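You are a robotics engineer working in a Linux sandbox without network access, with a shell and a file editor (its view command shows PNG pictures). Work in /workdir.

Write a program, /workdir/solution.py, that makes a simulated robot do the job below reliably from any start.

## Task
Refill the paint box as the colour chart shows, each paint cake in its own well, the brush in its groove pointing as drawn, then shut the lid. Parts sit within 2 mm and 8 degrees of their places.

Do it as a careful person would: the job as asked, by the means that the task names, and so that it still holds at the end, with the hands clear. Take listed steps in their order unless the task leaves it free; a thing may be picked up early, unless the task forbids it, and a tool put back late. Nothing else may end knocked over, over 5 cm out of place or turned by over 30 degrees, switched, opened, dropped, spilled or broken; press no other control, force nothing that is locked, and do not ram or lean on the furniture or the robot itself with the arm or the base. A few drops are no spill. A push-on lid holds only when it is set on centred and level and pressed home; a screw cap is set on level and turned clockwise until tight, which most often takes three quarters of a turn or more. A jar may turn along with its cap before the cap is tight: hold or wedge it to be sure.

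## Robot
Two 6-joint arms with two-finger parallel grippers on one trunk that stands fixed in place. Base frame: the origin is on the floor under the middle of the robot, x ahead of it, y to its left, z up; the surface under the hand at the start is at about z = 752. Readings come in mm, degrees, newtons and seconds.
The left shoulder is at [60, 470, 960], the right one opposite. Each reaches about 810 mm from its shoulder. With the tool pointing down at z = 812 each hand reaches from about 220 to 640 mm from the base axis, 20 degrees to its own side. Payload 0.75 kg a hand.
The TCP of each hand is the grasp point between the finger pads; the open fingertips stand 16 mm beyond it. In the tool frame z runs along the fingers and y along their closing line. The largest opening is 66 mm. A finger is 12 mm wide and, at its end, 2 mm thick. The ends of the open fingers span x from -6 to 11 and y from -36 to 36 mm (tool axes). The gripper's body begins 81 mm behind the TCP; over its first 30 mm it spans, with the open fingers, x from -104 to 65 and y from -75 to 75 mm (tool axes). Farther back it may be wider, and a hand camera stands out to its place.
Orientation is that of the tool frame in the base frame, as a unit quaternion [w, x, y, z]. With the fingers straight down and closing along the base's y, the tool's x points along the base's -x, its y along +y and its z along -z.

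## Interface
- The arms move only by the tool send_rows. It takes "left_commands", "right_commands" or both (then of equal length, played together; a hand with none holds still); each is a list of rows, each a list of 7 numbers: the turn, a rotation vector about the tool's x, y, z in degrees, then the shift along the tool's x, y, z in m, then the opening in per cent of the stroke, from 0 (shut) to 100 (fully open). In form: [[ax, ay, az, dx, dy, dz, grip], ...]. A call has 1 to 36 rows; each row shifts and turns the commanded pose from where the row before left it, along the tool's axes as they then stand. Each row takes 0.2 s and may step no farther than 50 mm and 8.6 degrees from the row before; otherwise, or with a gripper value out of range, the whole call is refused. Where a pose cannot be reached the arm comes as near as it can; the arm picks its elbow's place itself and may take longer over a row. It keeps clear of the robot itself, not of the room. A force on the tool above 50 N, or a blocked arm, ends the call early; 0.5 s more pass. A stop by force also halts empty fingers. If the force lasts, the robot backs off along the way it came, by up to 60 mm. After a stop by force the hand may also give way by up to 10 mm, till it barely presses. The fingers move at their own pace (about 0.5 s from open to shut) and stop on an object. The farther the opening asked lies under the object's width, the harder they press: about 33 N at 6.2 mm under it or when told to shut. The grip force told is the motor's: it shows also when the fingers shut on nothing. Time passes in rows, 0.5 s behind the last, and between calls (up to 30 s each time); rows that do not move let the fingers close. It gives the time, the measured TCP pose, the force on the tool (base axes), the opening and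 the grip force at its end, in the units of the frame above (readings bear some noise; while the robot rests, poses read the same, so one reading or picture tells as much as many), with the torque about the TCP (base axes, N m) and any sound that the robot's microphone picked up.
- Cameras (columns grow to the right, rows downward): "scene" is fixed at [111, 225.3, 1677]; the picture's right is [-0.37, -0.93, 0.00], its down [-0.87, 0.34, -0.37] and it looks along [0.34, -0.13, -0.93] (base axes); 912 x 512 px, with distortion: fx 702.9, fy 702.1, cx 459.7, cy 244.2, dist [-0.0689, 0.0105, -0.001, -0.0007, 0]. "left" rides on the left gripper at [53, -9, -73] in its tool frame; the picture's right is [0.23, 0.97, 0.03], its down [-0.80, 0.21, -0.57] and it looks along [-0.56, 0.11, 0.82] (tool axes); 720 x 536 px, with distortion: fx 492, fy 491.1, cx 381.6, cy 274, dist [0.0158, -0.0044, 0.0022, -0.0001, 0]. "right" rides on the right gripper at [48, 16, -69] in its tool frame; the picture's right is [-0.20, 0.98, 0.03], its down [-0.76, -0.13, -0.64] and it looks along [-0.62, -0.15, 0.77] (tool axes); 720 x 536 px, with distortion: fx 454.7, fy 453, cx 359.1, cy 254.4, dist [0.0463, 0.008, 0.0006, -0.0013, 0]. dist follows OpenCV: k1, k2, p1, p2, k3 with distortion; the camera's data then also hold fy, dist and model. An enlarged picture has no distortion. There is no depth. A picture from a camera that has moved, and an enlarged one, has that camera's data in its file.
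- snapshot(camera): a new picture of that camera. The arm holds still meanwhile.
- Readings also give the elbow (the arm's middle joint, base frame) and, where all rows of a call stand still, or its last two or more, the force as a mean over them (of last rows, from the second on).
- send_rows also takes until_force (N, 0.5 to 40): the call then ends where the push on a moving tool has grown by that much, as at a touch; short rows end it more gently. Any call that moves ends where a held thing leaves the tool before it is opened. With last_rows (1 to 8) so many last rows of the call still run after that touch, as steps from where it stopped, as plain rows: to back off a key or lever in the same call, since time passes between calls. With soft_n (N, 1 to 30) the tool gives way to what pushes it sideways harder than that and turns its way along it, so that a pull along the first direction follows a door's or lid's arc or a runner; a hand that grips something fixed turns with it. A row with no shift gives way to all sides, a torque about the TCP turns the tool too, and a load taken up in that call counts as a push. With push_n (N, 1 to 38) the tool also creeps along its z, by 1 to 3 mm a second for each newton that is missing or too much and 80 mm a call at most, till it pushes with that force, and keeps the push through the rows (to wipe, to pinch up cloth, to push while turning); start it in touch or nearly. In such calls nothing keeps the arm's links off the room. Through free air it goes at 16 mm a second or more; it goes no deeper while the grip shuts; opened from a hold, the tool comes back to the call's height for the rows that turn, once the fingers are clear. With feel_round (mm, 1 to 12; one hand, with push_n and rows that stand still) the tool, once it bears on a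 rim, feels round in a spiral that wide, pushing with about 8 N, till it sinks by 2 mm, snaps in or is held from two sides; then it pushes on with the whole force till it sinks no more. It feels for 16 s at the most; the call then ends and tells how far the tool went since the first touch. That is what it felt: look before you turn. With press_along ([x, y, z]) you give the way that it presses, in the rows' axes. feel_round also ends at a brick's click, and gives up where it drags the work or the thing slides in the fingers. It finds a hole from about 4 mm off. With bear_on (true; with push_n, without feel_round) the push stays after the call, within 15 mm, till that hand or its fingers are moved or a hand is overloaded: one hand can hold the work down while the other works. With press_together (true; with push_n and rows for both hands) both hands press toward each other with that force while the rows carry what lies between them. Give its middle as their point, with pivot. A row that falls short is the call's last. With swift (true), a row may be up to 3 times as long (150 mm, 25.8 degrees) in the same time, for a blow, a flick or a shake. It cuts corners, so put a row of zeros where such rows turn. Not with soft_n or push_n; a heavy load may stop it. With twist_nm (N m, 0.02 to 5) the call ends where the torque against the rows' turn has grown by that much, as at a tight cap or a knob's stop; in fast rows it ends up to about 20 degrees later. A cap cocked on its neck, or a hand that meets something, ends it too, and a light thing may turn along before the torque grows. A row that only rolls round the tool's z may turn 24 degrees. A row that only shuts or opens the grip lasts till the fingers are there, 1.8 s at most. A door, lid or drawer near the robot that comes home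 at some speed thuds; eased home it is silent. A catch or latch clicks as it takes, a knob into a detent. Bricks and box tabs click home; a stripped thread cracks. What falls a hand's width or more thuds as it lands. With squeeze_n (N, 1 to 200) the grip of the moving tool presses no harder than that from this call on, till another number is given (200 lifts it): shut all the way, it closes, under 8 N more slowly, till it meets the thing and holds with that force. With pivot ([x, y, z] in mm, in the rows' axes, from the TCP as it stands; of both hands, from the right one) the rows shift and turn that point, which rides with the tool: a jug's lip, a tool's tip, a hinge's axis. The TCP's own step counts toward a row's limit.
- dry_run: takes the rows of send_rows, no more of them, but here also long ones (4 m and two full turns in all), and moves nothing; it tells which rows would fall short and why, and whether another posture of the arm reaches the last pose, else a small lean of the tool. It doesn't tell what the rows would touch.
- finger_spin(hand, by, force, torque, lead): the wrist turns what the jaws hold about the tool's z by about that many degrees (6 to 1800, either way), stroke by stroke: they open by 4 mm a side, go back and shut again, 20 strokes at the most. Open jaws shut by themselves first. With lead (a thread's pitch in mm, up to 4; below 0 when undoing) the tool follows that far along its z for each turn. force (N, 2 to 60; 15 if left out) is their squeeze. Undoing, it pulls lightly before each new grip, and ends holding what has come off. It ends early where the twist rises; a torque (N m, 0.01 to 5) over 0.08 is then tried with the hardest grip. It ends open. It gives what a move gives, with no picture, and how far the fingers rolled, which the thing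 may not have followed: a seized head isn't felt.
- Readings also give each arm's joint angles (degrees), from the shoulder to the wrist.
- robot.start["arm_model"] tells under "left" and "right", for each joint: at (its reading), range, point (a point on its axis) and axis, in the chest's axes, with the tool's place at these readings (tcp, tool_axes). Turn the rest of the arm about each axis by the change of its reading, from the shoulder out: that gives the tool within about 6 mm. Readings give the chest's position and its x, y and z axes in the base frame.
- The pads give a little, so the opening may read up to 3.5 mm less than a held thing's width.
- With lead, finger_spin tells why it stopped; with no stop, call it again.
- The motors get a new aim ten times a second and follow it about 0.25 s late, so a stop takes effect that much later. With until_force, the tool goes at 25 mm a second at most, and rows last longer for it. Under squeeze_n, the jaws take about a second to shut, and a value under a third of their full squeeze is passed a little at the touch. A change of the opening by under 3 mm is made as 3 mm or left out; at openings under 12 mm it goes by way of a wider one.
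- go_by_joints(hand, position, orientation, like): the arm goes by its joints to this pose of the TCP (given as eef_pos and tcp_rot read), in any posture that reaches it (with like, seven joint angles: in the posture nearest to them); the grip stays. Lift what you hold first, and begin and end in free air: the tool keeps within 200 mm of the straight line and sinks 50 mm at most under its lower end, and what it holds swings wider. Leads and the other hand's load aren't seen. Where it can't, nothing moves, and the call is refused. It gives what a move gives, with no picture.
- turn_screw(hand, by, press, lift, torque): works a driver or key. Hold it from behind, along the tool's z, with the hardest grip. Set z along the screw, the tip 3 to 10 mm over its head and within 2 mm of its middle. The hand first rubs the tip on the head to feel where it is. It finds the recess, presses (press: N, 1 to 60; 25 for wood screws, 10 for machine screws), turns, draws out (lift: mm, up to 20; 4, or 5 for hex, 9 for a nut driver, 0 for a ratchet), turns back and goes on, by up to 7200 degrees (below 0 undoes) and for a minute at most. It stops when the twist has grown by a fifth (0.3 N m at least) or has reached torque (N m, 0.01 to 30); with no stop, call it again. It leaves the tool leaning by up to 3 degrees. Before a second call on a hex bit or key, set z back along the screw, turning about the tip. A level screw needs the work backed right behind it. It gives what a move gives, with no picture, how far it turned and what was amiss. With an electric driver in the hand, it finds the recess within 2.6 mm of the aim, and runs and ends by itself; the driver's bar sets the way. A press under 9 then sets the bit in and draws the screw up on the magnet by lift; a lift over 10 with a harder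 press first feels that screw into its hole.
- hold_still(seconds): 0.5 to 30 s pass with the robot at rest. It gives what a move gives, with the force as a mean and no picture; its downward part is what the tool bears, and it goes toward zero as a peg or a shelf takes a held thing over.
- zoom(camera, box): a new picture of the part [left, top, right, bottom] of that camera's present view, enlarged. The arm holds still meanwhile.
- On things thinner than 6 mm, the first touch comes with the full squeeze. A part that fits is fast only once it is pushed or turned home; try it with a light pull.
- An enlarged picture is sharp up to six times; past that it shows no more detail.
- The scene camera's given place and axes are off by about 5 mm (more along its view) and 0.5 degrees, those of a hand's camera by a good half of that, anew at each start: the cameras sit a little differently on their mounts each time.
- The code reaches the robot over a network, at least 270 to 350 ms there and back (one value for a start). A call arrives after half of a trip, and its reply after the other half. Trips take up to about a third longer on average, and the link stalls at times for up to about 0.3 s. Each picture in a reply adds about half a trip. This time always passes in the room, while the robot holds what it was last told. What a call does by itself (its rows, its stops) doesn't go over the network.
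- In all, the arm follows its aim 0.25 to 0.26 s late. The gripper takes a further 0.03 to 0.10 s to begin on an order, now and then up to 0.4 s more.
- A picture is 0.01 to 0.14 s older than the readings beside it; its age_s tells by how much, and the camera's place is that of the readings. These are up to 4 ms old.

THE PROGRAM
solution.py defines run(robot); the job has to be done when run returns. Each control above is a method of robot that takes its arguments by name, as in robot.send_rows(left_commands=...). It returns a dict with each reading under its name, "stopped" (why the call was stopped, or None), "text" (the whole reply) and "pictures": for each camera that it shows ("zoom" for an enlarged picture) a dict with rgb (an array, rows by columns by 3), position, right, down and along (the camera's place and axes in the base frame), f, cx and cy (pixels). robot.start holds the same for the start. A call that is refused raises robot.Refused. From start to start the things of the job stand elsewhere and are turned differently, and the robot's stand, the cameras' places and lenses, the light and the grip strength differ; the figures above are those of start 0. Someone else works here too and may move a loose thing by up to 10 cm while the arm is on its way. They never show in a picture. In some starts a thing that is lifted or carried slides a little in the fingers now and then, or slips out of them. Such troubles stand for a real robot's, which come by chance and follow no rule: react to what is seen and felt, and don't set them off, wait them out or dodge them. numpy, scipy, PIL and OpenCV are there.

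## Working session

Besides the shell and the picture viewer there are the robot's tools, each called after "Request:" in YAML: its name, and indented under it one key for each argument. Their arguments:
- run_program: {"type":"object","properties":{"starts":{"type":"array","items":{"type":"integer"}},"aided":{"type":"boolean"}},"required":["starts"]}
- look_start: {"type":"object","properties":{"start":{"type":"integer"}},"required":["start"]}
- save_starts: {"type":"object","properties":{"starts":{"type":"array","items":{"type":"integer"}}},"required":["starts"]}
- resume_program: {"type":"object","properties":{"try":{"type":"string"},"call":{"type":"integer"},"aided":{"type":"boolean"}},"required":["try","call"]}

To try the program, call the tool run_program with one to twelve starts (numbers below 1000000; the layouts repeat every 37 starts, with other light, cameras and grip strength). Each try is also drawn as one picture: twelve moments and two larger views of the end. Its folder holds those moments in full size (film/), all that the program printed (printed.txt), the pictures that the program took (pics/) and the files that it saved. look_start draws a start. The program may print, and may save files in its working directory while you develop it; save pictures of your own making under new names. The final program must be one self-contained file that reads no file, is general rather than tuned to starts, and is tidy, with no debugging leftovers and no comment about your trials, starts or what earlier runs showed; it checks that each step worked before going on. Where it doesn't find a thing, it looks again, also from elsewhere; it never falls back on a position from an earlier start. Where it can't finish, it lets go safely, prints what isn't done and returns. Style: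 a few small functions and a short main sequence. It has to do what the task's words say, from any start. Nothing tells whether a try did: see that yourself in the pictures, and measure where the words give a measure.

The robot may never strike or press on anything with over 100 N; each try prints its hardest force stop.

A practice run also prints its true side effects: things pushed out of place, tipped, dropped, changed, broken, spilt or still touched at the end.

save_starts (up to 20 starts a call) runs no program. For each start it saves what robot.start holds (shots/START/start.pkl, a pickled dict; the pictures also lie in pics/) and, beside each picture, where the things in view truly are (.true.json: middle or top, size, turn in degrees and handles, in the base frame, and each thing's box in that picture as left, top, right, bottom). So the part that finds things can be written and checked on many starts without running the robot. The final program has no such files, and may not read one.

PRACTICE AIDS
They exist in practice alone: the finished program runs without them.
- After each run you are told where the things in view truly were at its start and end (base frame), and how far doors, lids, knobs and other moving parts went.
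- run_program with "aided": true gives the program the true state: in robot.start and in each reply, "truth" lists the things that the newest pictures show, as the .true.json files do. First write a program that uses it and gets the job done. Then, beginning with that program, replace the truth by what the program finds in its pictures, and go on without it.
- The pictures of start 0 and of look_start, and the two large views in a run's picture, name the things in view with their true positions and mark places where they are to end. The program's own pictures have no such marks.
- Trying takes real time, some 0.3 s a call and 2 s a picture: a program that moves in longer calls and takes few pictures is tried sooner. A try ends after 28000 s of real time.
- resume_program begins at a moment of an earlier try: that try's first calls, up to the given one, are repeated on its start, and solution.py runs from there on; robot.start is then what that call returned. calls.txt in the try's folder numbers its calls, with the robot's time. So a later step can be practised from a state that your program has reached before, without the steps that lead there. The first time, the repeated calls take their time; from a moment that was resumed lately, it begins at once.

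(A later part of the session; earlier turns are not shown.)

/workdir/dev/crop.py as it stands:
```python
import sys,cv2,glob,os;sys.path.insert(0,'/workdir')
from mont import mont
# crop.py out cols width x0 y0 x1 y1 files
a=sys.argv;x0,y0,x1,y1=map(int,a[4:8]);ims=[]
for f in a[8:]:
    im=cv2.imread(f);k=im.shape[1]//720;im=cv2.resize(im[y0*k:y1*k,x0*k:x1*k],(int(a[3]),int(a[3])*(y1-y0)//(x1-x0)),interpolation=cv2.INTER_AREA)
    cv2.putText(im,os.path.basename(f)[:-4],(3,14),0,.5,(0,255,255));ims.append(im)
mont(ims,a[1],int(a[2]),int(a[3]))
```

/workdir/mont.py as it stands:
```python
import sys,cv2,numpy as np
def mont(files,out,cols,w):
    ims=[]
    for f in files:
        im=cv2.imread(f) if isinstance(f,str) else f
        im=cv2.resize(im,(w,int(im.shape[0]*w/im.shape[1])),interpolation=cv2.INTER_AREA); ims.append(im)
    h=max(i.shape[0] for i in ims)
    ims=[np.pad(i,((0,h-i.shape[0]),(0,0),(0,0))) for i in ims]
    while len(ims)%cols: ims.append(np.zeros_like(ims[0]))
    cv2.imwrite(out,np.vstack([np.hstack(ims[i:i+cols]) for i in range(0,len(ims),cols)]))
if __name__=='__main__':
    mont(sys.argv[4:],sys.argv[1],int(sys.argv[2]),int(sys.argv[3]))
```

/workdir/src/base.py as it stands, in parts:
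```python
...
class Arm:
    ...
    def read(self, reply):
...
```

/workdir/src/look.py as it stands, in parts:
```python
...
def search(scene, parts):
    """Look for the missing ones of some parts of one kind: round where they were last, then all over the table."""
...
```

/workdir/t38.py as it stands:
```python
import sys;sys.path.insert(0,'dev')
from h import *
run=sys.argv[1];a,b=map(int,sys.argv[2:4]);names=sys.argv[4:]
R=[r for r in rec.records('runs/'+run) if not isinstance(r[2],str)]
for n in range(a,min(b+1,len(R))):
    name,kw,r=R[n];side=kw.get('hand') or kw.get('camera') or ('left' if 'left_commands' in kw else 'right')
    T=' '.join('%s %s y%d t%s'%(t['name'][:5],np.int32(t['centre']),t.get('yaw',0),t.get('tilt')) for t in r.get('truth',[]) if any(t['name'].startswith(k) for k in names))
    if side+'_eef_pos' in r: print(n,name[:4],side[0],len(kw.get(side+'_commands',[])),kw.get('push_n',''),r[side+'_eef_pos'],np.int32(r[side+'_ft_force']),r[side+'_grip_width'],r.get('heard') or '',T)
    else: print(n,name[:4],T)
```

```bash
cd /workdir && grep -E "CARRY|RESULT|TROUBLE|found|candidate|PRESSED|FLUSH" runs/027_start20/log.txt | cut -c1-170 | head -150
```

```text
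45 candidate [440.24 413.51 747.85] 0.99 0.84 0.13 [0.95 0.23 0.19]
45 found the brush [440.24 413.51 747.85] 0.13
48 candidate [539.02 -68.13 750.33] 0.79 1.29 0.21 [1.25 1.13 0.08]
48 candidate [482.66 -26.90 750.64] 0.95 1.35 0.08 [0.16 0.17 0.27]
50 candidate [394.13 -49.89 750.76] 0.93 1.35 0.28 [0.23 0.24 0.62]
53 candidate [529.81 143.58 749.21] 0.79 1.24 0.17 [0.13 0.30 0.25]
53 candidate [560.83 -21.53 749.89] 0.78 0.86 0.09 [0.69 0.21 0.24]
53 candidate [383.90 121.37 750.24] 0.68 0.77 0.10 [0.28 0.71 0.29]
53 candidate [437.77 105.04 749.47] 0.88 1.04 0.06 [0.24 0.26 0.28]
53 candidate [491.94 131.58 750.36] 0.77 0.95 0.28 [1.03 0.23 0.13]
55 candidate [392.48 59.18 750.14] 0.80 1.05 0.07 [1.27 1.22 1.19]
55 candidate [411.82 26.67 750.13] 0.68 0.63 0.12 [0.95 0.65 0.21]
58 candidate [391.28 -223.90 749.46] 0.14 0.01 0.24 [0.98 0.80 0.64]
58 candidate [516.39 83.65 749.38] 0.57 0.34 0.07 [0.66 0.37 0.30]
58 candidate [418.90 430.91 749.47] 0.49 0.65 0.06 [0.58 0.32 0.24]
58 found paint cake 2 [539.02 -68.13 750.33] 0.21
58 found paint cake 6 [482.66 -26.90 750.64] 0.08
58 found paint cake 5 [394.13 -49.89 750.76] 0.28
58 found paint cake 8 [529.81 143.58 749.21] 0.17
58 found paint cake 4 [560.83 -21.53 749.89] 0.09
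58 found paint cake 7 [383.90 121.37 750.24] 0.10
58 found paint cake 12 [437.77 105.04 749.47] 0.06
58 found paint cake 3 [491.94 131.58 750.36] 0.28
58 found paint cake 1 [392.48 59.18 750.14] 0.07
58 found paint cake 9 [411.82 26.67 750.13] 0.12
58 found paint cake 11 [516.39 83.65 749.38] 0.25
58 found paint cake 10 [418.90 430.91 749.47] 0.06
59 SAVED found
59 CARRY paint cake 7 0.00 left 11.57 0.00 True [0.00 0.00 -0.00] 0.00 0.00
86   PRESSED [0.96 0.28 -2.90] 1.16 2.14
91   PRESSED [0.85 0.43 -2.87] 1.15 2.14
96   PRESSED [-0.82 -0.29 -4.46] -0.07 2.14
103   FLUSH -0.20 0.00 [-0.00 -0.49]
105 RESULT paint cake 7 [0.26 0.71 11.00] yaw -1 tilt 0 box [422.0, 228.0, 755.0] 97
105 CARRY paint cake 3 2.85 left 27.05 -11.00 False [0.00 -0.00 0.00] 0.13 1.00
134 CARRY paint cake 12 0.00 left 11.57 0.00 True [0.00 -0.00 -0.00] 0.00 0.00
159   PRESSED [0.96 0.71 -3.34] 2.54 3.80
168   PRESSED [0.36 0.17 -6.32] -0.64 3.80
175   FLUSH -0.19 0.60 [1.00 -0.70]
177 RESULT paint cake 12 [-0.21 0.55 12.00] yaw -1 tilt 0 box [422.0, 228.0, 755.0] 97
177 CARRY paint cake 8 3.04 left 11.57 -11.00 True [-0.00 -7.00 -0.00] 2.90 0.13
203   PRESSED [0.14 -0.29 -5.07] -0.04 2.83
210   FLUSH -0.49 0.30 [0.89 -0.80]
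212 RESULT paint cake 8 [-0.55 1.37 12.00] yaw -1 tilt 0 box [422.0, 227.0, 755.0] 97
212 CARRY paint cake 11 1.50 left 11.57 0.00 True [-10.99 0.00 179.66] 1.50 0.00
253   PRESSED [0.93 0.84 -3.92] -0.49 1.81
260   FLUSH 5.71 0.60 [0.71 0.38]
260 TROUBLE paint cake 11 did not sink into its place
272 candidate [447.00 51.26 749.21] 0.74 0.45 0.06 [0.43 0.29 0.25]
272 found paint cake 1 [392.48 59.18 750.14] 0.07
272 found paint cake 2 [539.02 -68.13 750.33] 0.21
272 found paint cake 3 [425.53 -14.77 750.72] 0.28
272 found paint cake 4 [560.83 -21.53 749.89] 0.09
272 found paint cake 5 [394.13 -49.89 750.76] 0.28
272 found paint cake 6 [482.66 -26.90 750.64] 0.08
272 found paint cake 9 [411.82 26.67 750.13] 0.12
272 found paint cake 10 [418.90 430.91 749.47] 0.06
272 found paint cake 11 [447.00 51.26 749.21] 0.06
272 CARRY paint cake 1 0.00 left 11.57 0.00 True [0.00 -0.00 -0.00] 0.00 0.00
295   PRESSED [0.52 0.14 -4.99] -0.35 2.48
303   FLUSH -0.41 0.30 [0.69 -0.80]
305 RESULT paint cake 1 [0.19 1.10 12.00] yaw 0 tilt 0 box [423.0, 223.0, 755.0] 97
305 CARRY paint cake 11 0.04 left 11.57 0.00 True [0.00 -0.00 180.00] 0.04 0.00
351 TROUBLE paint cake 11 was not gripped
363 candidate [448.32 52.99 749.50] 0.62 0.57 0.07 [0.42 0.28 0.24]
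363 found paint cake 2 [539.02 -68.13 750.33] 0.21
363 found paint cake 3 [425.53 -14.77 750.72] 0.28
363 found paint cake 4 [560.83 -21.53 749.89] 0.09
363 found paint cake 5 [394.13 -49.89 750.76] 0.28
363 found paint cake 6 [482.66 -26.90 750.64] 0.08
363 found paint cake 9 [411.82 26.67 750.13] 0.12
363 found paint cake 10 [418.90 430.91 749.47] 0.06
363 found paint cake 11 [448.32 52.99 749.50] 0.07
363 CARRY paint cake 9 0.00 left 11.57 0.00 True [-0.00 -0.00 0.00] 0.00 0.00
414   PRESSED [0.22 0.89 -4.75] -0.23 2.31
421   FLUSH -0.81 0.90 [-0.70 0.20]
423 RESULT paint cake 9 [0.62 1.79 12.00] yaw 1 tilt 0 box [423.0, 223.0, 755.0] 97
423 CARRY paint cake 10 4.90 left 11.57 0.00 False [0.00 0.00 0.00] 5.81 0.00
425 TROUBLE paint cake 10 is not where it was
436 candidate [445.80 413.04 749.59] 0.38 0.40 0.19 [0.65 0.43 0.25]
436 candidate [458.01 407.93 749.46] 0.44 0.29 0.18 [0.61 0.44 0.33]
438 candidate [561.62 -21.43 749.92] 0.73 0.87 0.11 [0.80 0.21 0.28]
438 candidate [418.95 431.32 749.37] 0.43 0.47 0.08 [0.65 0.37 0.29]
440 candidate [621.24 -37.26 749.70] 0.39 0.13 0.30 [0.66 0.16 0.40]
440 candidate [486.38 -30.89 749.32] 0.76 1.16 0.09 [0.15 0.16 0.28]
440 candidate [454.69 409.90 749.62] 0.38 0.30 0.17 [0.61 0.43 0.33]
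442 candidate [429.84 145.36 749.55] 0.39 0.18 0.18 [0.61 0.48 0.38]
442 found paint cake 2 [539.02 -68.13 750.33] 0.21
442 found paint cake 3 [425.53 -14.77 750.72] 0.28
442 found paint cake 4 [560.83 -21.53 749.89] 0.09
442 found paint cake 5 [394.13 -49.89 750.76] 0.28
442 found paint cake 6 [482.66 -26.90 750.64] 0.08
442 found paint cake 11 [448.32 52.99 749.50] 0.07
465 candidate [453.81 410.08 749.60] 0.44 0.30 0.15 [0.64 0.43 0.30]
465 candidate [419.37 430.78 749.58] 0.53 0.53 0.06 [0.61 0.35 0.27]
465 found paint cake 2 [539.02 -68.13 750.33] 0.21
465 found paint cake 3 [425.53 -14.77 750.72] 0.28
465 found paint cake 4 [560.83 -21.53 749.89] 0.09
465 found paint cake 5 [394.13 -49.89 750.76] 0.28
465 found paint cake 6 [482.66 -26.90 750.64] 0.08
465 found paint cake 11 [448.32 52.99 749.50] 0.07
465 found paint cake 10 [419.37 430.78 749.58] 0.06
465 CARRY paint cake 10 4.79 left 11.57 0.00 False [0.00 0.00 -0.00] 5.58 0.00
470 TROUBLE paint cake 10 is not where it was
481 candidate [419.34 430.94 749.26] 0.38 0.48 0.06 [0.57 0.34 0.26]
481 candidate [454.22 409.10 749.53] 0.42 0.34 0.19 [0.57 0.40 0.25]
481 candidate [419.33 430.96 749.26] 0.38 0.48 0.06 [0.57 0.34 0.26]
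483 candidate [561.70 -21.71 749.95] 0.75 0.85 0.10 [0.77 0.21 0.27]
486 candidate [538.57 -67.87 749.92] 0.83 1.29 0.21 [1.32 1.19 0.09]
486 candidate [538.57 -67.88 749.92] 0.84 1.29 0.21 [1.32 1.19 0.09]
486 candidate [450.05 411.42 749.34] 0.41 0.37 0.20 [0.57 0.40 0.24]
489 candidate [447.79 132.94 749.29] 0.34 0.03 0.31 [0.84 0.65 0.51]
489 found paint cake 2 [539.02 -68.13 750.33] 0.21
489 found paint cake 3 [425.53 -14.77 750.72] 0.28
489 found paint cake 4 [560.83 -21.53 749.89] 0.09
489 found paint cake 5 [394.13 -49.89 750.76] 0.28
489 found paint cake 6 [482.66 -26.90 750.64] 0.08
489 found paint cake 11 [448.32 52.99 749.50] 0.07
511 candidate [455.52 409.22 749.51] 0.42 0.31 0.15 [0.65 0.44 0.31]
511 candidate [419.55 430.76 749.42] 0.47 0.55 0.06 [0.62 0.35 0.27]
511 found paint cake 2 [539.02 -68.13 750.33] 0.21
511 found paint cake 3 [425.53 -14.77 750.72] 0.28
511 found paint cake 4 [560.83 -21.53 749.89] 0.09
511 found paint cake 5 [394.13 -49.89 750.76] 0.28
511 found paint cake 6 [482.66 -26.90 750.64] 0.08
511 found paint cake 11 [448.32 52.99 749.50] 0.07
511 found paint cake 10 [419.55 430.76 749.42] 0.06
511 CARRY paint cake 3 0.30 left 11.57 11.00 True [0.00 0.00 0.00] 0.17 0.13
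540   PRESSED [0.71 -0.24 -5.31] -0.12 3.02
547   FLUSH -0.40 0.60 [0.89 0.09]
549 RESULT paint cake 3 [-0.57 1.31 12.00] yaw 1 tilt 0 box [424.0, 223.0, 755.0] 97
549 CARRY paint cake 6 1.15 left 11.57 -22.00 True [-0.00 -0.00 180.00] 0.61 0.54
577   PRESSED [0.68 -0.34 -4.02] -0.03 1.90
584   FLUSH -0.51 0.00 [0.10 0.30]
586 RESULT paint cake 6 [-0.28 0.94 12.00] yaw 0 tilt 0 box [425.0, 223.0, 755.0] 97
586 CARRY paint cake 5 0.63 left 11.57 11.00 True [-0.00 -0.00 0.00] 0.50 0.13
617   PRESSED [1.69 1.26 0.19] 4.78 2.33
622   PRESSED [1.00 0.04 -4.60] -0.21 2.33
629   FLUSH -0.91 0.30 [-0.20 0.30]
631 RESULT paint cake 5 [-0.97 1.01 12.00] yaw 0 tilt 0 box [427.0, 222.0, 755.0] 98
631 CARRY paint cake 4 3.14 right 27.05 -32.00 False [-0.00 -0.00 -0.00] 1.14 1.14
654 CARRY paint cake 4 0.00 left 11.57 0.00 True [0.00 0.00 -0.00] 0.00 0.00
680   PRESSED [1.37 0.61 -2.73] 1.39 1.83
685   PRESSED [0.27 0.95 -4.30] -0.79 1.83
692   FLUSH -0.29 0.90 [1.10 -0.31]
694 RESULT paint cake 4 [-0.30 -0.31 12.00] yaw -1 tilt 0 box [429.0, 221.0, 755.0] 98
694 CARRY paint cake 2 2.54 right 27.05 -22.00 False [-0.00 0.00 0.00] 0.54 0.54
716 CARRY paint cake 2 0.00 left 11.57 0.00 True [0.00 0.00 0.00] 0.00 0.00
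755   PRESSED [0.13 -0.12 -4.35] -0.23 1.86
762   FLUSH -0.49 0.00 [1.20 -0.71]
```

```bash
cd /workdir && cat > dev/summ.py <<'EOF'
import sys,glob,re,numpy as np
np.set_printoptions(precision=2,suppress=True,linewidth=200)
run=sys.argv[1];res=[];fl=[];npress=0;nins=0
for d in sorted(glob.glob(f'/workdir/runs/{run}_start*')):
    try: L=open(d+'/log.txt').read().splitlines()
    except FileNotFoundError: continue
    s=d.split('start')[-1];n=0
    for l in L:
        if 'RESULT' in l:
            n+=1;m=re.search(r'\[(.*?)\] yaw (\S+) tilt (\S+)',l)
            if m:
                v=[*map(float,m.group(1).split()),float(m.group(2)),float(m.group(3))];res.append(v)
                if max(abs(v[0]),abs(v[1]))>2 or v[2]>(14 if 'brush' in l else 12.5) or v[4]>3 or 'brush' in l and '-b' in sys.argv: print(s,l[:110])
        if 'FLUSH' in l: fl.append(float(l.split()[2]));nins+=1
        if 'PRESSED' in l: npress+=1
        if 'TROUBLE' in l or 'ROOM [' in l or 'pressed' in l: print(s,l[:110])
    print(s,'done',n)
res=np.array(res)
if len(res): print(res.mean(0),res.std(0),abs(res).max(0))
print('flush',np.percentile(fl,[0,5,50,95,99,100]),'presses',npress,'inserts',nins)
EOF
python3 dev/summ.py 027 -b
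```

```text
11 125 TROUBLE paint cake 10 is not where it was
11 609 RESULT the brush [0.25 0.44 15.00] yaw -2 tilt 0 box [381.0, 213.0, 763.0] 105
11 623   pressed 16 1 [2.05 -2.25 -0.22]
11 done 13
12 80 TROUBLE the paint box has moved
12 423 TROUBLE paint cake 3 is not where it was
12 525 TROUBLE paint cake 2 could not be lined up
12 633 TROUBLE paint cake 5 could not be lined up
12 1047 RESULT the brush [-0.45 0.15 14.00] yaw 0 tilt 0 box [485.0, 139.0, 758.0] 31
12 1061   pressed 16 1 [3.81 -3.39 -0.40]
12 done 13
2 114 TROUBLE paint cake 12 was not gripped
2 170 TROUBLE paint cake 9 is not where it was
2 181 ROOM [0.00 40.00 0.00]
2 467 TROUBLE paint cake 11 is not where it was
2 619 RESULT paint cake 1 [0.08 2.41 11.00] yaw 0 tilt 0 box [404.0, 254.0, 761.0] 6
2 845 RESULT the brush [0.96 -0.80 14.00] yaw 0 tilt 0 box [404.0, 252.0, 761.0] 6
2 859   pressed 16 1 [2.52 -2.34 -0.34]
2 done 13
20 260 TROUBLE paint cake 11 did not sink into its place
20 351 TROUBLE paint cake 11 was not gripped
20 425 TROUBLE paint cake 10 is not where it was
20 470 TROUBLE paint cake 10 is not where it was
20 800 TROUBLE paint cake 11 did not sink into its place
20 841 TROUBLE paint cake 10 is not where it was
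20 883 TROUBLE paint cake 10 is not where it was
20 897 TROUBLE paint cake 10 is not where it was
20 916 TROUBLE paint cake 10 is not where it was
20 961 RESULT the brush [0.03 0.19 14.00] yaw 1 tilt 0 box [427.0, 221.0, 755.0] 98
20 done 11
24 291 TROUBLE paint cake 1 is not where it was
24 846 RESULT the brush [0.81 -0.02 14.00] yaw 1 tilt 45 box [428.0, 98.0, 758.0] -19
24 860   pressed 16 1 [0.99 -0.77 -0.52]
24 done 13
31 790 ROOM [-0.00 -40.00 0.00]
31 848 RESULT the brush [1.59 0.94 14.00] yaw -1 tilt 0 box [484.0, 224.0, 767.0] 172
31 862   pressed 16 1 [2.71 -2.53 -0.86]
31 done 13
4 581 RESULT the brush [-0.61 0.22 14.00] yaw 0 tilt 0 box [391.0, 326.0, 751.0] -6
4 595   pressed 16 0 [2.11 -1.11 2.43]
4 602   pressed 28 0 [6.22 -1.70 2.12]
4 609   pressed 38 1 [9.80 -3.80 0.35]
4 done 13
6 done 0
8 721 RESULT the brush [1.08 -1.03 14.00] yaw 1 tilt 0 box [449.0, 176.0, 753.0] -68
8 736   pressed 16 1 [2.50 -2.10 -0.33]
8 done 13
9 269 TROUBLE paint cake 10 is not where it was
9 285 TROUBLE paint cake 4 is not where it was
9 809 RESULT the brush [1.11 1.36 15.00] yaw -1 tilt 0 box [375.0, 108.0, 751.0] -36
9 823   pressed 16 1 [4.30 -4.14 -0.89]
9 done 13
[-0.05  0.69 11.54  0.    0.39] [0.59 0.62 0.91 0.54 4.18] [ 1.59  2.41 15.    2.   45.  ]
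flush [-0.91 -0.6  -0.29  0.58  4.65  5.71] presses 151 inserts 117
```

```bash
cd /workdir && awk '$1>=212 && $1<=262' runs/027_start20/log.txt | cut -c1-130; ls runs/027_start20/dbg | awk -F_ '$1>=240 && $1<=275' | tr '\n' ' '
```

```text
212 RESULT paint cake 8 [-0.55 1.37 12.00] yaw -1 tilt 0 box [422.0, 227.0, 755.0] 97
212 SAVED 212
212 CARRY paint cake 11 1.50 left 11.57 0.00 True [-10.99 0.00 179.66] 1.50 0.00
214   track [0.07 -0.03 0.16 -0.74] 0.68 0.32 0.22 0.36
214   box [-0.00 -0.00 0.00 0.00 -0.00 -0.00] 0.00 0.00 1.00
214   BOX SEARCH [148.09 95.45 -7.70 -0.20 0.05 -6.53] 0.05 0.92 0.28
216   track [0.25 -0.78 0.10 0.47] 0.50 0.50 0.18 0.35
217    settle [0.82 0.33 -0.24 0.08 -0.07 0.02]
218    press 2.80 [-6.60 4.80 7.90] 25.80
218   felt -0.80 -0.51 [0.96 0.28 -1.04 0.14 -0.13 -0.06]
219   track [0.34 -0.26 0.01 0.09] 0.52 0.48 0.12 0.14
221    settle [0.12 0.30 -0.67 0.04 -0.03 0.27]
223    press -0.00 [3.80 -3.70 6.10] 11.00
223   shut 11.00 11.57 [0.00 0.47 1.56] [0.10 -0.10 0.00]
225   track [-0.16 -0.69 -0.00 0.63] 0.47 0.53 0.14 0.15
227    settle [1.31 -0.97 -0.75 -0.18 0.02 0.11]
229    press -0.00 [6.80 -5.50 6.40] 11.00
229   shut 11.00 11.57 [0.00 0.80 1.45] [0.30 -0.20 0.00]
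231   track [-0.15 0.95 0.02 0.20] 0.48 0.52 0.12 0.18
233    settle [0.27 -0.21 -0.69 -0.19 -0.18 0.03]
235    press 0.28 [-1.50 0.70 6.70] 11.00
235   shut 11.00 11.57 [-0.00 -1.19 1.45] [1.49 -1.61 -0.28]
237   track [-0.24 -0.28 0.00 0.76] 0.49 0.51 0.09 0.21
239    settle [-0.07 0.21 0.68 0.06 0.14 -0.12]
241    press 0.11 [-8.90 8.70 5.60] 11.00
241   shut 11.00 11.57 [0.00 0.44 1.09] [-0.00 0.00 -0.11]
244   held [-0.45 -0.03 0.00 0.01 -0.00 -0.04] 0.22 0.21 11.00
246   box [0.49 -0.13 -0.10 0.11 -0.10 0.06] 0.82 0.05 0.02
246   held [0.25 0.04 -0.00 0.02 0.00 0.40] 0.22 0.21 11.00
246   miss [21.00 -0.97 110.89 -0.19 0.11 -0.10]
248   box [0.01 0.28 0.16 -0.06 0.11 0.03] 0.40 0.02 0.03
248   held [0.17 -0.23 0.00 0.00 -0.02 0.05] 0.24 0.20 11.00
248   miss [1.41 -0.54 9.64 0.03 -0.15 -0.12]
249    settle [0.81 0.68 0.91 0.13 -0.23 0.01]
250    settle [0.04 0.54 -0.09 0.04 -0.02 -0.04]
251   box [-0.25 -0.25 0.03 -0.05 -0.02 -0.00] 0.35 0.02 0.03
251   held [0.39 -0.21 -0.00 0.00 0.00 0.61] 0.21 0.23 11.00
251   miss [0.17 0.24 -0.09 0.08 0.00 -0.05]
252    press 4.30 [-1.80 0.20 6.90] 11.00
253   box [0.14 0.27 0.22 -0.02 0.02 -0.02] 0.35 0.02 0.04
253   held [-0.21 -0.17 0.00 -0.00 -0.01 -0.24] 0.25 0.18 11.00
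253   miss [0.93 0.84 -3.92 0.25 -0.17 -0.03]
253   PRESSED [0.93 0.84 -3.92] -0.49 1.81
259    settle [-0.29 0.75 -0.20 -0.18 -0.14 0.20]
260    press 0.49 [0.70 -0.80 4.90] 0.60
260   FLUSH 5.71 0.60 [0.71 0.38]
260 TROUBLE paint cake 11 did not sink into its place
0244_held.jpg 0246_held.jpg 0248_held.jpg 0251_held.jpg 0253_held.jpg 0257_after.jpg 0261_trouble.jpg 0274_track.jpg 
```

```bash
cd /workdir && python3 dev/crop.py v/a1.png 3 520 300 300 1140 1000 runs/027_start20/dbg/0253_held.jpg runs/027_start20/dbg/0257_after.jpg runs/027_start20/dbg/0261_trouble.jpg; python3 t38.py 027_start20 250 264 "light brown" water
```

```text
250 send l 8  [417.3, 197.0, 782.3] [0 0 1] 11.0  water [422 227 755] y97 t0 light [414 195 770] y97 t1
251 snap water [422 227 755] y97 t0 light [414 195 769] y97 t1
252 send l 6 2.5 [418.0, 196.4, 778.0] [-1  0  6] 11.0  water [422 227 755] y97 t0 light [414 195 765] y97 t1
253 snap water [422 227 755] y97 t0 light [414 195 765] y97 t1
254 send l 2  [418.1, 196.3, 778.0] [ 1 -1  0] 16.2  water [422 227 755] y97 t0 light [414 196 761] y96 t45
255 go_b l 0  [418.0, 196.4, 778.0] [0 0 0] 16.2  water [422 227 755] y97 t0 light [414 196 761] y96 t45
256 send l 4  [417.3, 196.6, 789.5] [ 0  0 -4] 16.2  water [422 227 755] y97 t0 light [414 196 761] y96 t45
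257 snap water [422 227 755] y97 t0 light [414 196 761] y96 t45
258 send l 2  [418.3, 195.4, 791.7] [ 2 -2 -3] 0.6  water [422 227 755] y97 t0 light [414 196 761] y96 t45
259 send l 6  [418.3, 197.1, 784.2] [0 0 2] 0.6  water [422 227 755] y97 t0 light [414 196 761] y96 t45
260 send l 6 2.5 [418.8, 196.7, 783.7] [0 0 4] 0.6  water [422 227 755] y97 t0 light [414 196 761] y97 t44
261 snap water [422 227 755] y97 t0 light [414 196 761] y97 t44
262 send l 2  [418.8, 196.8, 783.7] [1 0 3] 9.3  water [423 223 755] y97 t0 light [415 192 761] y97 t44
263 go_b l 0  [418.8, 196.8, 783.7] [0 0 1] 9.3  water [423 223 755] y97 t0 light [415 192 761] y97 t44
264 send l 5  [417.8, 197.3, 811.7] [ 0  0 -3] 9.3  water [423 223 755] y97 t0 light [415 192 761] y97 t44
```

View /workdir/v/a1.png

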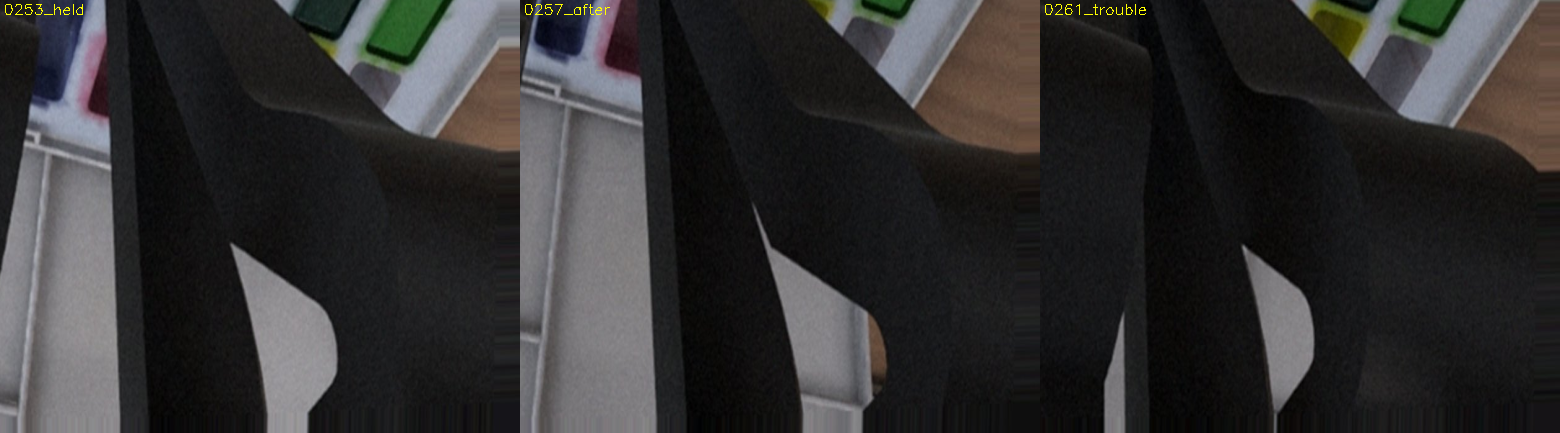

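```bash
cd /workdir && cat dev/crop.py; python3 dev/crop.py v/a1.png 3 520 230 60 630 400 runs/027_start20/dbg/0251_held.jpg runs/027_start20/dbg/0253_held.jpg runs/027_start20/dbg/0257_after.jpg
```

```text
import sys,cv2,glob,os;sys.path.insert(0,'/workdir')
from mont import mont
# crop.py out cols width x0 y0 x1 y1 files
a=sys.argv;x0,y0,x1,y1=map(int,a[4:8]);ims=[]
for f in a[8:]:
    im=cv2.imread(f);k=im.shape[1]//720;im=cv2.resize(im[y0*k:y1*k,x0*k:x1*k],(int(a[3]),int(a[3])*(y1-y0)//(x1-x0)),interpolation=cv2.INTER_AREA)
    cv2.putText(im,os.path.basename(f)[:-4],(3,14),0,.5,(0,255,255));ims.append(im)
mont(ims,a[1],int(a[2]),int(a[3]))
```

View /workdir/v/a1.png

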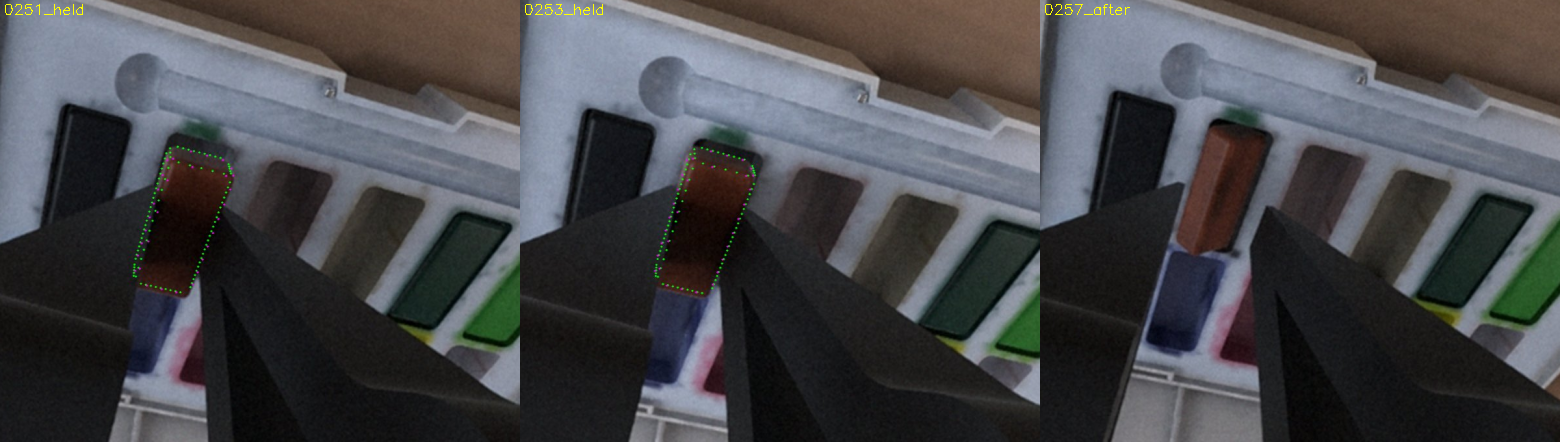

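```bash
cd /workdir && show(){ echo "== $1"; awk -v a=$2 -v b=$3 '$1>=a && $1<=b' runs/027_start$1/log.txt | grep -vE "SAVED|found" | cut -c1-120; }; show 12 455 525 | grep -vE "  box|settle|press " ; show 2 60 114 | grep -vE "  box|candidate"; show 20 305 351 | grep -E "felt|shut|settle"
```

```text
== 12
456   held [0.01 -0.37 0.01 0.01 0.03 -0.30] 0.56 0.13 25.90
462 CARRY paint cake 2 0.27 left 11.18 11.00 True [0.00 0.00 0.00] 0.13 0.13
465   track [-0.82 0.55 0.47 0.44] 0.60 0.40 0.38 1.46
467   track [0.19 -0.47 0.31 -0.49] 0.66 0.34 0.37 1.45
469   felt 0.20 0.05 [1.36 -0.83 -2.62 -0.26 -0.08 0.03]
470   track [-0.19 0.90 0.01 0.14] 0.53 0.47 0.41 1.51
476   shut 10.60 11.18 [-0.00 -0.10 0.88] [0.40 -0.70 -0.00]
479   held [-0.13 -0.70 -0.00 -0.02 0.01 0.09] 0.23 0.23 10.60
481   held [-0.11 -0.01 -0.00 -0.01 -0.01 -0.19] 0.23 0.23 10.60
481   miss [-19.38 20.13 108.53 -0.16 0.25 -0.11]
483   held [0.28 -0.03 0.00 -0.00 0.00 0.04] 0.18 0.26 10.60
483   miss [-1.26 0.65 12.07 -0.01 1.05 0.03]
487   held [0.24 -0.06 0.00 0.01 -0.00 0.13] 0.20 0.24 10.60
487   miss [-0.38 0.47 1.20 0.01 0.25 -0.11]
489   held [0.23 -0.06 0.00 0.02 -0.01 0.13] 0.22 0.24 10.60
489   miss [-0.36 0.10 -2.36 0.30 0.43 0.18]
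489   PRESSED [-0.36 0.10 -2.36] 1.97 2.02
493   held [0.17 0.59 0.00 0.00 -0.00 0.16] 0.18 0.26 10.60
493   miss [-1.05 2.05 -0.33 -0.19 -0.21 -0.41]
497   held [0.21 -0.07 0.00 0.02 -0.01 0.15] 0.22 0.24 10.60
497   miss [-0.77 0.31 0.24 0.15 0.40 -0.17]
499   held [0.14 -0.06 0.00 0.02 -0.01 0.04] 0.23 0.23 10.60
499   miss [-0.85 0.23 -2.39 0.44 0.59 0.19]
499   PRESSED [-0.85 0.23 -2.39] 1.76 2.02
506   held [0.22 -0.03 0.00 0.02 -0.01 0.09] 0.22 0.24 10.60
506   miss [-0.27 1.49 0.16 0.07 -0.03 -0.31]
510   held [0.22 -0.06 0.00 0.02 -0.01 0.11] 0.22 0.24 10.60
510   miss [0.14 -0.01 0.06 -0.18 0.00 -0.16]
512   held [0.22 -0.06 0.00 0.02 -0.01 0.08] 0.23 0.23 10.60
512   miss [-0.23 0.36 -2.38 0.45 0.25 0.30]
512   PRESSED [-0.23 0.36 -2.38] 2.08 2.02
515   held [0.17 0.59 0.00 0.00 -0.00 0.24] 0.17 0.27 10.60
515   miss [-0.87 2.06 -1.16 0.04 0.08 -0.61]
517   held [0.18 -0.07 0.00 0.02 -0.00 0.17] 0.22 0.24 10.60
517   miss [-0.87 -0.24 -0.80 0.07 0.21 -0.28]
519   held [0.14 -0.06 0.00 0.02 -0.01 0.14] 0.22 0.24 10.60
519   miss [-0.80 -0.38 -2.48 0.18 0.35 -0.13]
519   PRESSED [-0.80 -0.38 -2.48] 1.95 2.02
523   held [0.20 -0.07 0.00 0.02 -0.01 0.14] 0.22 0.24 10.60
523   miss [-0.86 0.49 0.49 -0.13 0.18 -0.22]
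525   held [-0.09 -0.04 -0.00 0.01 0.01 -0.07] 0.20 0.25 10.60
525   miss [-1.00 0.47 -2.45 0.20 0.43 0.07]
525   PRESSED [-1.00 0.47 -2.45] 1.92 2.02
525 TROUBLE paint cake 2 could not be lined up
== 2
68 CARRY paint cake 12 1.70 left 12.24 -11.00 True [0.00 -0.00 -14.00] 1.56 0.13
69    re-anchor [-0.08 -0.88 1.43 0.05 -0.39 -0.12]
70   track [0.07 0.38 0.54 0.11] 0.82 0.18 0.06 1.01
70   BOX SEARCH [-1.19 -156.15 -5.16 4.25 -1.39 -174.00] 0.07 0.85 0.33
73   track [0.30 0.39 0.58 0.01] 0.99 0.01 0.11 1.00
74    re-anchor [-0.02 0.54 -0.97 0.12 0.92 -0.00]
74    settle [-0.24 -0.37 0.23 -0.51 -0.01 -0.04]
75    press 4.48 [-0.60 0.90 6.00] 30.20
75   felt 0.83 0.00 [-0.57 1.12 -2.25 -0.10 0.03 -0.09]
76   track [-0.18 -0.33 -0.01 0.10] 0.96 0.04 0.08 0.86
78    settle [-0.76 2.56 -2.48 0.47 0.21 0.24]
79    settle [-0.21 -0.76 0.62 -0.22 -0.03 -0.07]
81    press 0.10 [2.70 -4.20 7.20] 11.80
81   shut 11.80 12.24 [-0.00 -1.02 2.66] [0.10 -0.20 -0.10]
83   track [-0.34 -1.23 -0.02 -1.32] 0.51 0.49 0.06 0.89
85    settle [-0.98 -0.65 -0.07 -0.29 0.16 -0.15]
87    press 0.08 [-1.30 2.10 7.50] 11.80
87   shut 11.80 12.24 [-0.00 -1.05 2.46] [0.30 -0.20 -0.08]
89   track [-0.16 -0.28 -0.07 0.53] 0.57 0.43 0.10 1.02
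91    settle [-0.35 2.53 -2.22 0.18 0.32 0.21]
92    settle [-1.00 0.83 -1.19 0.22 0.10 0.06]
93    settle [-0.52 -0.83 0.49 0.06 0.12 0.02]
95    press -0.00 [-8.60 9.20 5.90] 11.80
95   shut 11.80 12.24 [-0.00 -0.76 1.93] [0.10 0.00 0.00]
97   track [0.23 1.44 -0.03 -0.47] 0.62 0.38 0.12 0.81
99    settle [-0.21 0.87 -0.53 0.02 0.15 -0.04]
101    press 0.10 [-10.00 10.30 5.20] 11.80
101   shut 11.80 12.24 [-0.00 -1.99 2.45] [0.10 0.00 -0.10]
103   track [0.10 -0.09 -0.04 -0.29] 0.56 0.44 0.09 1.02
105    settle [0.76 0.34 0.20 -0.03 0.19 -0.16]
107    press 0.10 [-7.70 8.50 6.00] 11.80
107   shut 11.80 12.24 [-0.00 -2.45 2.42] [0.00 -0.00 -0.10]
109   track [-0.09 1.84 -0.04 -0.00] 0.57 0.43 0.10 1.01
111    settle [0.90 -0.15 0.52 -0.27 0.02 -0.17]
113    press 0.10 [-9.30 9.90 7.30] 11.80
113   shut 11.80 12.24 [-0.00 -2.13 2.32] [0.10 0.00 -0.10]
114 TROUBLE paint cake 12 was not gripped
310    settle [0.14 1.51 -1.53 0.35 -0.05 0.00]
311   felt -0.49 -0.35 [0.05 1.71 -2.63 0.38 -0.05 -0.01]
314    settle [0.21 0.01 -0.17 0.10 -0.06 0.22]
316   shut 11.00 11.57 [0.00 1.21 2.88] [0.30 -0.60 -0.39]
320    settle [-0.31 -0.22 -0.84 -0.00 0.02 0.11]
321    settle [-0.22 -0.40 -1.04 0.00 -0.08 -0.24]
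322    settle [0.44 1.78 0.65 0.29 -0.09 0.01]
323    settle [-1.18 -2.75 -2.33 -0.43 0.17 0.01]
324    settle [-0.17 -1.18 -0.04 -0.09 -0.06 0.04]
326   shut 11.00 11.57 [0.00 2.27 1.16] [0.00 -0.00 0.00]
330    settle [0.21 0.63 0.65 -0.03 0.09 -0.17]
332   shut 11.00 11.57 [0.00 1.32 2.57] [0.49 -0.70 -0.20]
336    settle [0.92 -1.60 -0.42 -0.13 -0.17 -0.17]
338   shut 11.00 11.57 [0.00 2.43 2.58] [0.10 -0.20 0.00]
342    settle [-0.10 -0.66 -0.64 -0.19 0.13 -0.06]
344   shut 11.00 11.57 [0.00 0.42 1.35] [-0.00 0.00 -0.01]
348    settle [-0.15 0.64 -0.55 0.12 -0.06 -0.08]
350   shut 11.00 11.57 [0.00 0.62 1.86] [0.20 -0.20 -0.10]
```

```bash
cd /workdir && cat dev/events.py | head -30; for s in 11 12 2 24 9; do echo == $s; grep -B2 "not where" runs/027_start$s/log.txt | cut -c1-110; done; python3 dev/events.py 027 2>&1 | tail -40 | cut -c1-170
```

```text
import sys,glob;sys.path[:0]=['/workdir/dev']
import rec,numpy as np
from numpy.linalg import norm
def events(d):
    last={};out=[]
    for i,(n,k,r) in enumerate(rec.records(d)):
        if isinstance(r,str): continue
        if 'left_eef_pos' in r: mv=r
        if r.get('stopped') and 'as was asked' not in r['stopped']: out.append(f"{i} STOP {r['stopped'][:150]}")
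        if r.get('heard') and r['heard']!='click': out.append(f"{i} heard {r['heard']}")
        for t in r.get('truth',[]):
            c=np.array(t['centre']);dist=min(norm(c-mv[s+'_eef_pos']) for s in('left','right'))
            o=last.get(t['name']);last[t['name']]=(i,c,dist)
            if o and 'lid' not in t['name'] and norm(o[1]-c)>15 and dist>22 and o[2]>22: out.append(f"{o[0]}->{i} {t['name']} {o[1].astype(int)} {c.astype(int)} tilt {t.get('tilt')} hand dist old {min(norm(o[1]-mv[s+'_eef_pos']) for s in('left','right')):.0f}")
    return out
if __name__=='__main__':
  for d in sys.argv[1:]:
    try:
        for e in events(d): print(d[5:],e)
    except FileNotFoundError: pass
== 11
123   BOX SEARCH [-42.99 -86.93 -2.64 2.11 1.79 -159.40] 0.09 0.68 0.25
125   track [-5.09 -2.19 0.03 -0.37] 0.43 0.57 0.23 0.06
125 TROUBLE paint cake 10 is not where it was
== 12
421   BOX SEARCH [131.50 50.42 4.04 0.03 0.39 -41.08] 0.07 0.74 0.25
423   track [0.07 0.09 0.13 -0.01] 0.32 0.68 0.17 0.96
423 TROUBLE paint cake 3 is not where it was
== 2
168   BOX SEARCH [51.19 -81.89 2.09 0.69 -2.15 3.35] 0.11 0.86 0.30
170   track [-5.00 4.60 0.00 -4.00] 0.00 1.00 0.68 0.02
170 TROUBLE paint cake 9 is not where it was
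--
466   felt -0.85 0.68 [0.15 -0.05 -4.05 -0.14 -0.01 0.07]
467   track [-3.20 2.99 -0.00 -4.78] 0.24 0.64 0.06 0.20
467 TROUBLE paint cake 11 is not where it was
== 24
288   BOX SEARCH [-36.66 -82.62 -2.35 0.42 -1.29 21.23] 0.17 0.66 0.26
291   track [4.60 4.60 0.00 -4.31] 0.00 0.77 0.48 0.06
291 TROUBLE paint cake 1 is not where it was
== 9
267   box [2.09 -0.53 0.03 -0.19 -0.39 0.26] 0.99 0.01 0.11
269   track [-0.09 -1.07 0.03 0.17] 0.34 0.66 0.30 0.07
269 TROUBLE paint cake 10 is not where it was
--
283   box [0.79 -0.31 0.56 -0.45 0.25 -0.46] 0.69 0.12 0.06
285   track [4.73 -3.52 -0.00 -8.27] 0.08 0.83 0.55 0.04
285 TROUBLE paint cake 4 is not where it was
```

```bash
cd /workdir && python3 dev/events.py runs/027_start* 2>&1 | cut -c1-150; python3 t38.py 027_start12 484 500 "yellow" water; python3 t38.py 027_start2 73 90 "black"; python3 dev/crop.py v/a1.png 4 440 200 60 640 420 runs/027_start12/dbg/0489_held.jpg runs/027_start12/dbg/0512_held.jpg runs/027_start2/dbg/0083_track.jpg runs/027_start2/dbg/0467_track.jpg runs/027_start11/dbg/0125_track.jpg runs/027_start12/dbg/0423_track.jpg runs/027_start9/dbg/0269_track.jpg runs/027_start20/dbg/0219_track.jpg
```

```text
027_start12 66->67 watercolour paint box [483  65 758] [482 149 758] tilt 0 hand dist old 110
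027_start2 168->169 ochre paint cake [502 108 756] [410 111 756] tilt 0 hand dist old 22
027_start2 184->185 watercolour paint box [401 228 761] [400 261 761] tilt 0 hand dist old 38
027_start2 184->185 black paint cake [347 236 763] [347 269 763] tilt 0 hand dist old 64
027_start2 691->692 light green paint cake [478 -88 756] [478 -89 789] tilt 1 hand dist old 54
027_start2 693->694 light green paint cake [478 -89 789] [417 369 885] tilt 1 hand dist old 483
027_start2 695->696 light green paint cake [417 369 885] [454 271 781] tilt 0 hand dist old 128
027_start2 796->797 dark green paint cake [396 364 885] [430 269 780] tilt 0 hand dist old 127
027_start20 646->647 crimson paint cake [567 -16 750] [565 -17 776] tilt 0 hand dist old 49
027_start20 648->649 crimson paint cake [565 -17 776] [381  -2 774] tilt 0 hand dist old 200
027_start20 649->650 crimson paint cake [381  -2 774] [382  -2 754] tilt 0 hand dist old 20
027_start20 711->712 yellow paint cake [380  -1 776] [380  -3 753] tilt 1 hand dist old 14
027_start24 289->290 white paint cake [335 -29 753] [414 -23 753] tilt 0 hand dist old 29
027_start31 250->251 ochre paint cake [491 -40 762] [491 -40 792] tilt 0 hand dist old 53
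027_start31 325->326 dark blue paint cake [401  -7 762] [401  -7 789] tilt 0 hand dist old 50
027_start31 470->471 bright blue paint cake [400  -7 762] [401  -8 790] tilt 0 hand dist old 52
027_start31 578->579 white paint cake [400  -9 786] [399  -9 766] tilt 0 hand dist old 9
027_start31 609->610 white paint cake [401 -13 762] [401 -12 789] tilt 0 hand dist old 49
027_start31 793->794 watercolour paint box [483 260 767] [484 228 767] tilt 0 hand dist old 38
027_start31 793->794 light green paint cake [431 256 769] [432 222 769] tilt 0 hand dist old 63
027_start31 793->794 white paint cake [435 287 769] [436 255 769] tilt 0 hand dist old 78
027_start31 793->794 dark green paint cake [450 252 769] [451 219 769] tilt 0 hand dist old 46
027_start31 793->794 yellow paint cake [456 284 769] [457 251 769] tilt 0 hand dist old 65
027_start31 793->794 ochre paint cake [471 250 769] [472 216 769] tilt 0 hand dist old 33
027_start31 793->794 scarlet paint cake [476 281 769] [477 248 769] tilt 0 hand dist old 56
027_start31 793->794 light brown paint cake [492 246 769] [492 213 769] tilt 0 hand dist old 28
027_start31 793->794 crimson paint cake [496 278 769] [497 245 769] tilt 0 hand dist old 54
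027_start31 793->794 dark brown paint cake [512 243 769] [513 210 769] tilt 0 hand dist old 37
027_start31 793->794 bright blue paint cake [516 275 769] [517 242 769] tilt 0 hand dist old 59
027_start31 793->794 black paint cake [532 239 769] [533 207 769] tilt 0 hand dist old 53
027_start31 793->794 dark blue paint cake [536 272 769] [537 239 769] tilt 0 hand dist old 70
027_start31 812->813 pocket paintbrush [398  36 783] [400  37 762] tilt 5 hand dist old 22
027_start4 478->479 dark blue paint cake [352 308 874] [337 308 773] tilt 1 hand dist old 82
027_start8 76->77 crimson paint cake [449  57 748] [449  56 773] tilt 0 hand dist old 47
027_start8 288->289 dark brown paint cake [470 248 874] [444 209 774] tilt 1 hand dist old 88
027_start8 485->486 white paint cake [473 160 876] [447 121 775] tilt 0 hand dist old 89
027_start9 283->284 crimson paint cake [396 -29 746] [423 -82 746] tilt 0 hand dist old 28
484 send l 7  [512.8, 148.3, 784.2] [ 1 -1  1] 10.6  water [481 144 758] y31 t0 yello [516 143 770] y-149 t1
485 send l 7  [510.3, 149.8, 783.4] [0 0 2] 10.6  water [481 144 758] y31 t0 yello [514 144 769] y-149 t0
486 send l 8  [512.2, 148.6, 783.5] [0 0 3] 10.6  water [481 144 758] y31 t0 yello [516 143 770] y-149 t0
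487 snap water [481 144 758] y31 t0 yello [516 143 770] y-149 t0
488 send l 6 2.5 [513.1, 147.8, 779.9] [1 0 5] 10.6  water [482 144 758] y31 t0 yello [517 142 766] y-149 t1
489 snap water [482 144 758] y31 t0 yello [517 142 766] y-149 t1
490 go_b l 0  [513.2, 147.8, 779.9] [-1  0  0] 10.6  water [482 144 758] y31 t0 yello [517 142 766] y-149 t1
491 send l 8  [512.4, 149.2, 780.6] [-3  3  1] 10.6  water [481 144 758] y31 t0 yello [516 143 767] y-149 t1
492 send l 8  [513.8, 147.8, 782.3] [-1  1  2] 10.6  water [481 144 758] y31 t0 yello [517 142 768] y-149 t1
493 snap water [481 144 758] y31 t0 yello [517 142 768] y-149 t1
494 send l 8  [513.5, 149.0, 783.8] [ 1 -2  2] 10.6  water [481 144 758] y31 t0 yello [517 143 770] y-149 t0
495 send l 8  [513.1, 149.1, 783.7] [0 1 2] 10.6  water [481 144 758] y31 t0 yello [517 143 770] y-149 t0
496 send l 8  [512.3, 149.0, 782.9] [0 1 1] 10.6  water [481 144 758] y31 t0 yello [516 144 769] y-149 t0
497 snap water [481 144 758] y31 t0 yello [516 144 769] y-149 t0
498 send l 6 2.5 [513.5, 148.4, 779.9] [-3  1  6] 10.6  water [482 144 758] y31 t0 yello [517 143 766] y-149 t1
499 snap water [482 144 758] y31 t0 yello [517 143 766] y-149 t1
500 go_b l 0  [513.7, 148.3, 779.9] [ 2 -2  1] 10.6  water [482 144 758] y31 t0 yello [517 143 766] y-149 t1
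73 snap black [443  77 756] y-155 t0
74 send l 7  [440.8, 76.6, 774.2] [ 1 -1  2] 30.0  black [443  77 756] y-155 t0
75 send l 6 2.5 [439.9, 77.7, 769.7] [0 0 6] 30.2  black [443  77 756] y-155 t0
76 snap black [443  77 756] y-155 t0
77 go_b l 0  [440.1, 77.5, 769.8] [ 3 -4  0] 30.1  black [443  77 756] y-155 t0
78 send l 8  [439.2, 78.4, 769.7] [-5  8  2] 30.0  black [443  77 756] y-155 t0
79 send l 8  [441.0, 75.8, 772.8] [0 0 2] 30.0  black [443  77 756] y-155 t0
80 send l 2  [439.9, 77.3, 769.6] [ 3 -3  3] 11.8  black [442  75 756] y-170 t1
81 send l 6 2.5 [440.0, 77.1, 769.5] [ 2 -4  7] 11.8  black [442  75 756] y-170 t0
82 send l 2  [442.3, 78.0, 769.6] [-4  6  4] 29.7  black [442  75 756] y-170 t0
83 snap black [442  75 756] y-170 t0
84 go_b l 0  [442.5, 78.0, 769.6] [ 2 -1  3] 30.0  black [442  75 756] y-170 t0
85 send l 8  [439.3, 74.1, 772.1] [0 0 2] 29.8  black [442  75 756] y-170 t0
86 send l 2  [437.8, 75.4, 769.8] [-4  5  1] 11.8  black [440  74 756] y-170 t0
87 send l 6 2.5 [438.1, 75.2, 769.7] [-1  2  7] 11.8  black [440  74 756] y-170 t0
88 send l 2  [432.4, 73.8, 769.6] [-5  4  9] 28.8  black [440  74 756] y-170 t0
89 snap black [440  74 756] y-170 t0
90 go_b l 0  [432.0, 73.8, 769.7] [0 0 2] 29.5  black [440  74 756] y-170 t0
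```

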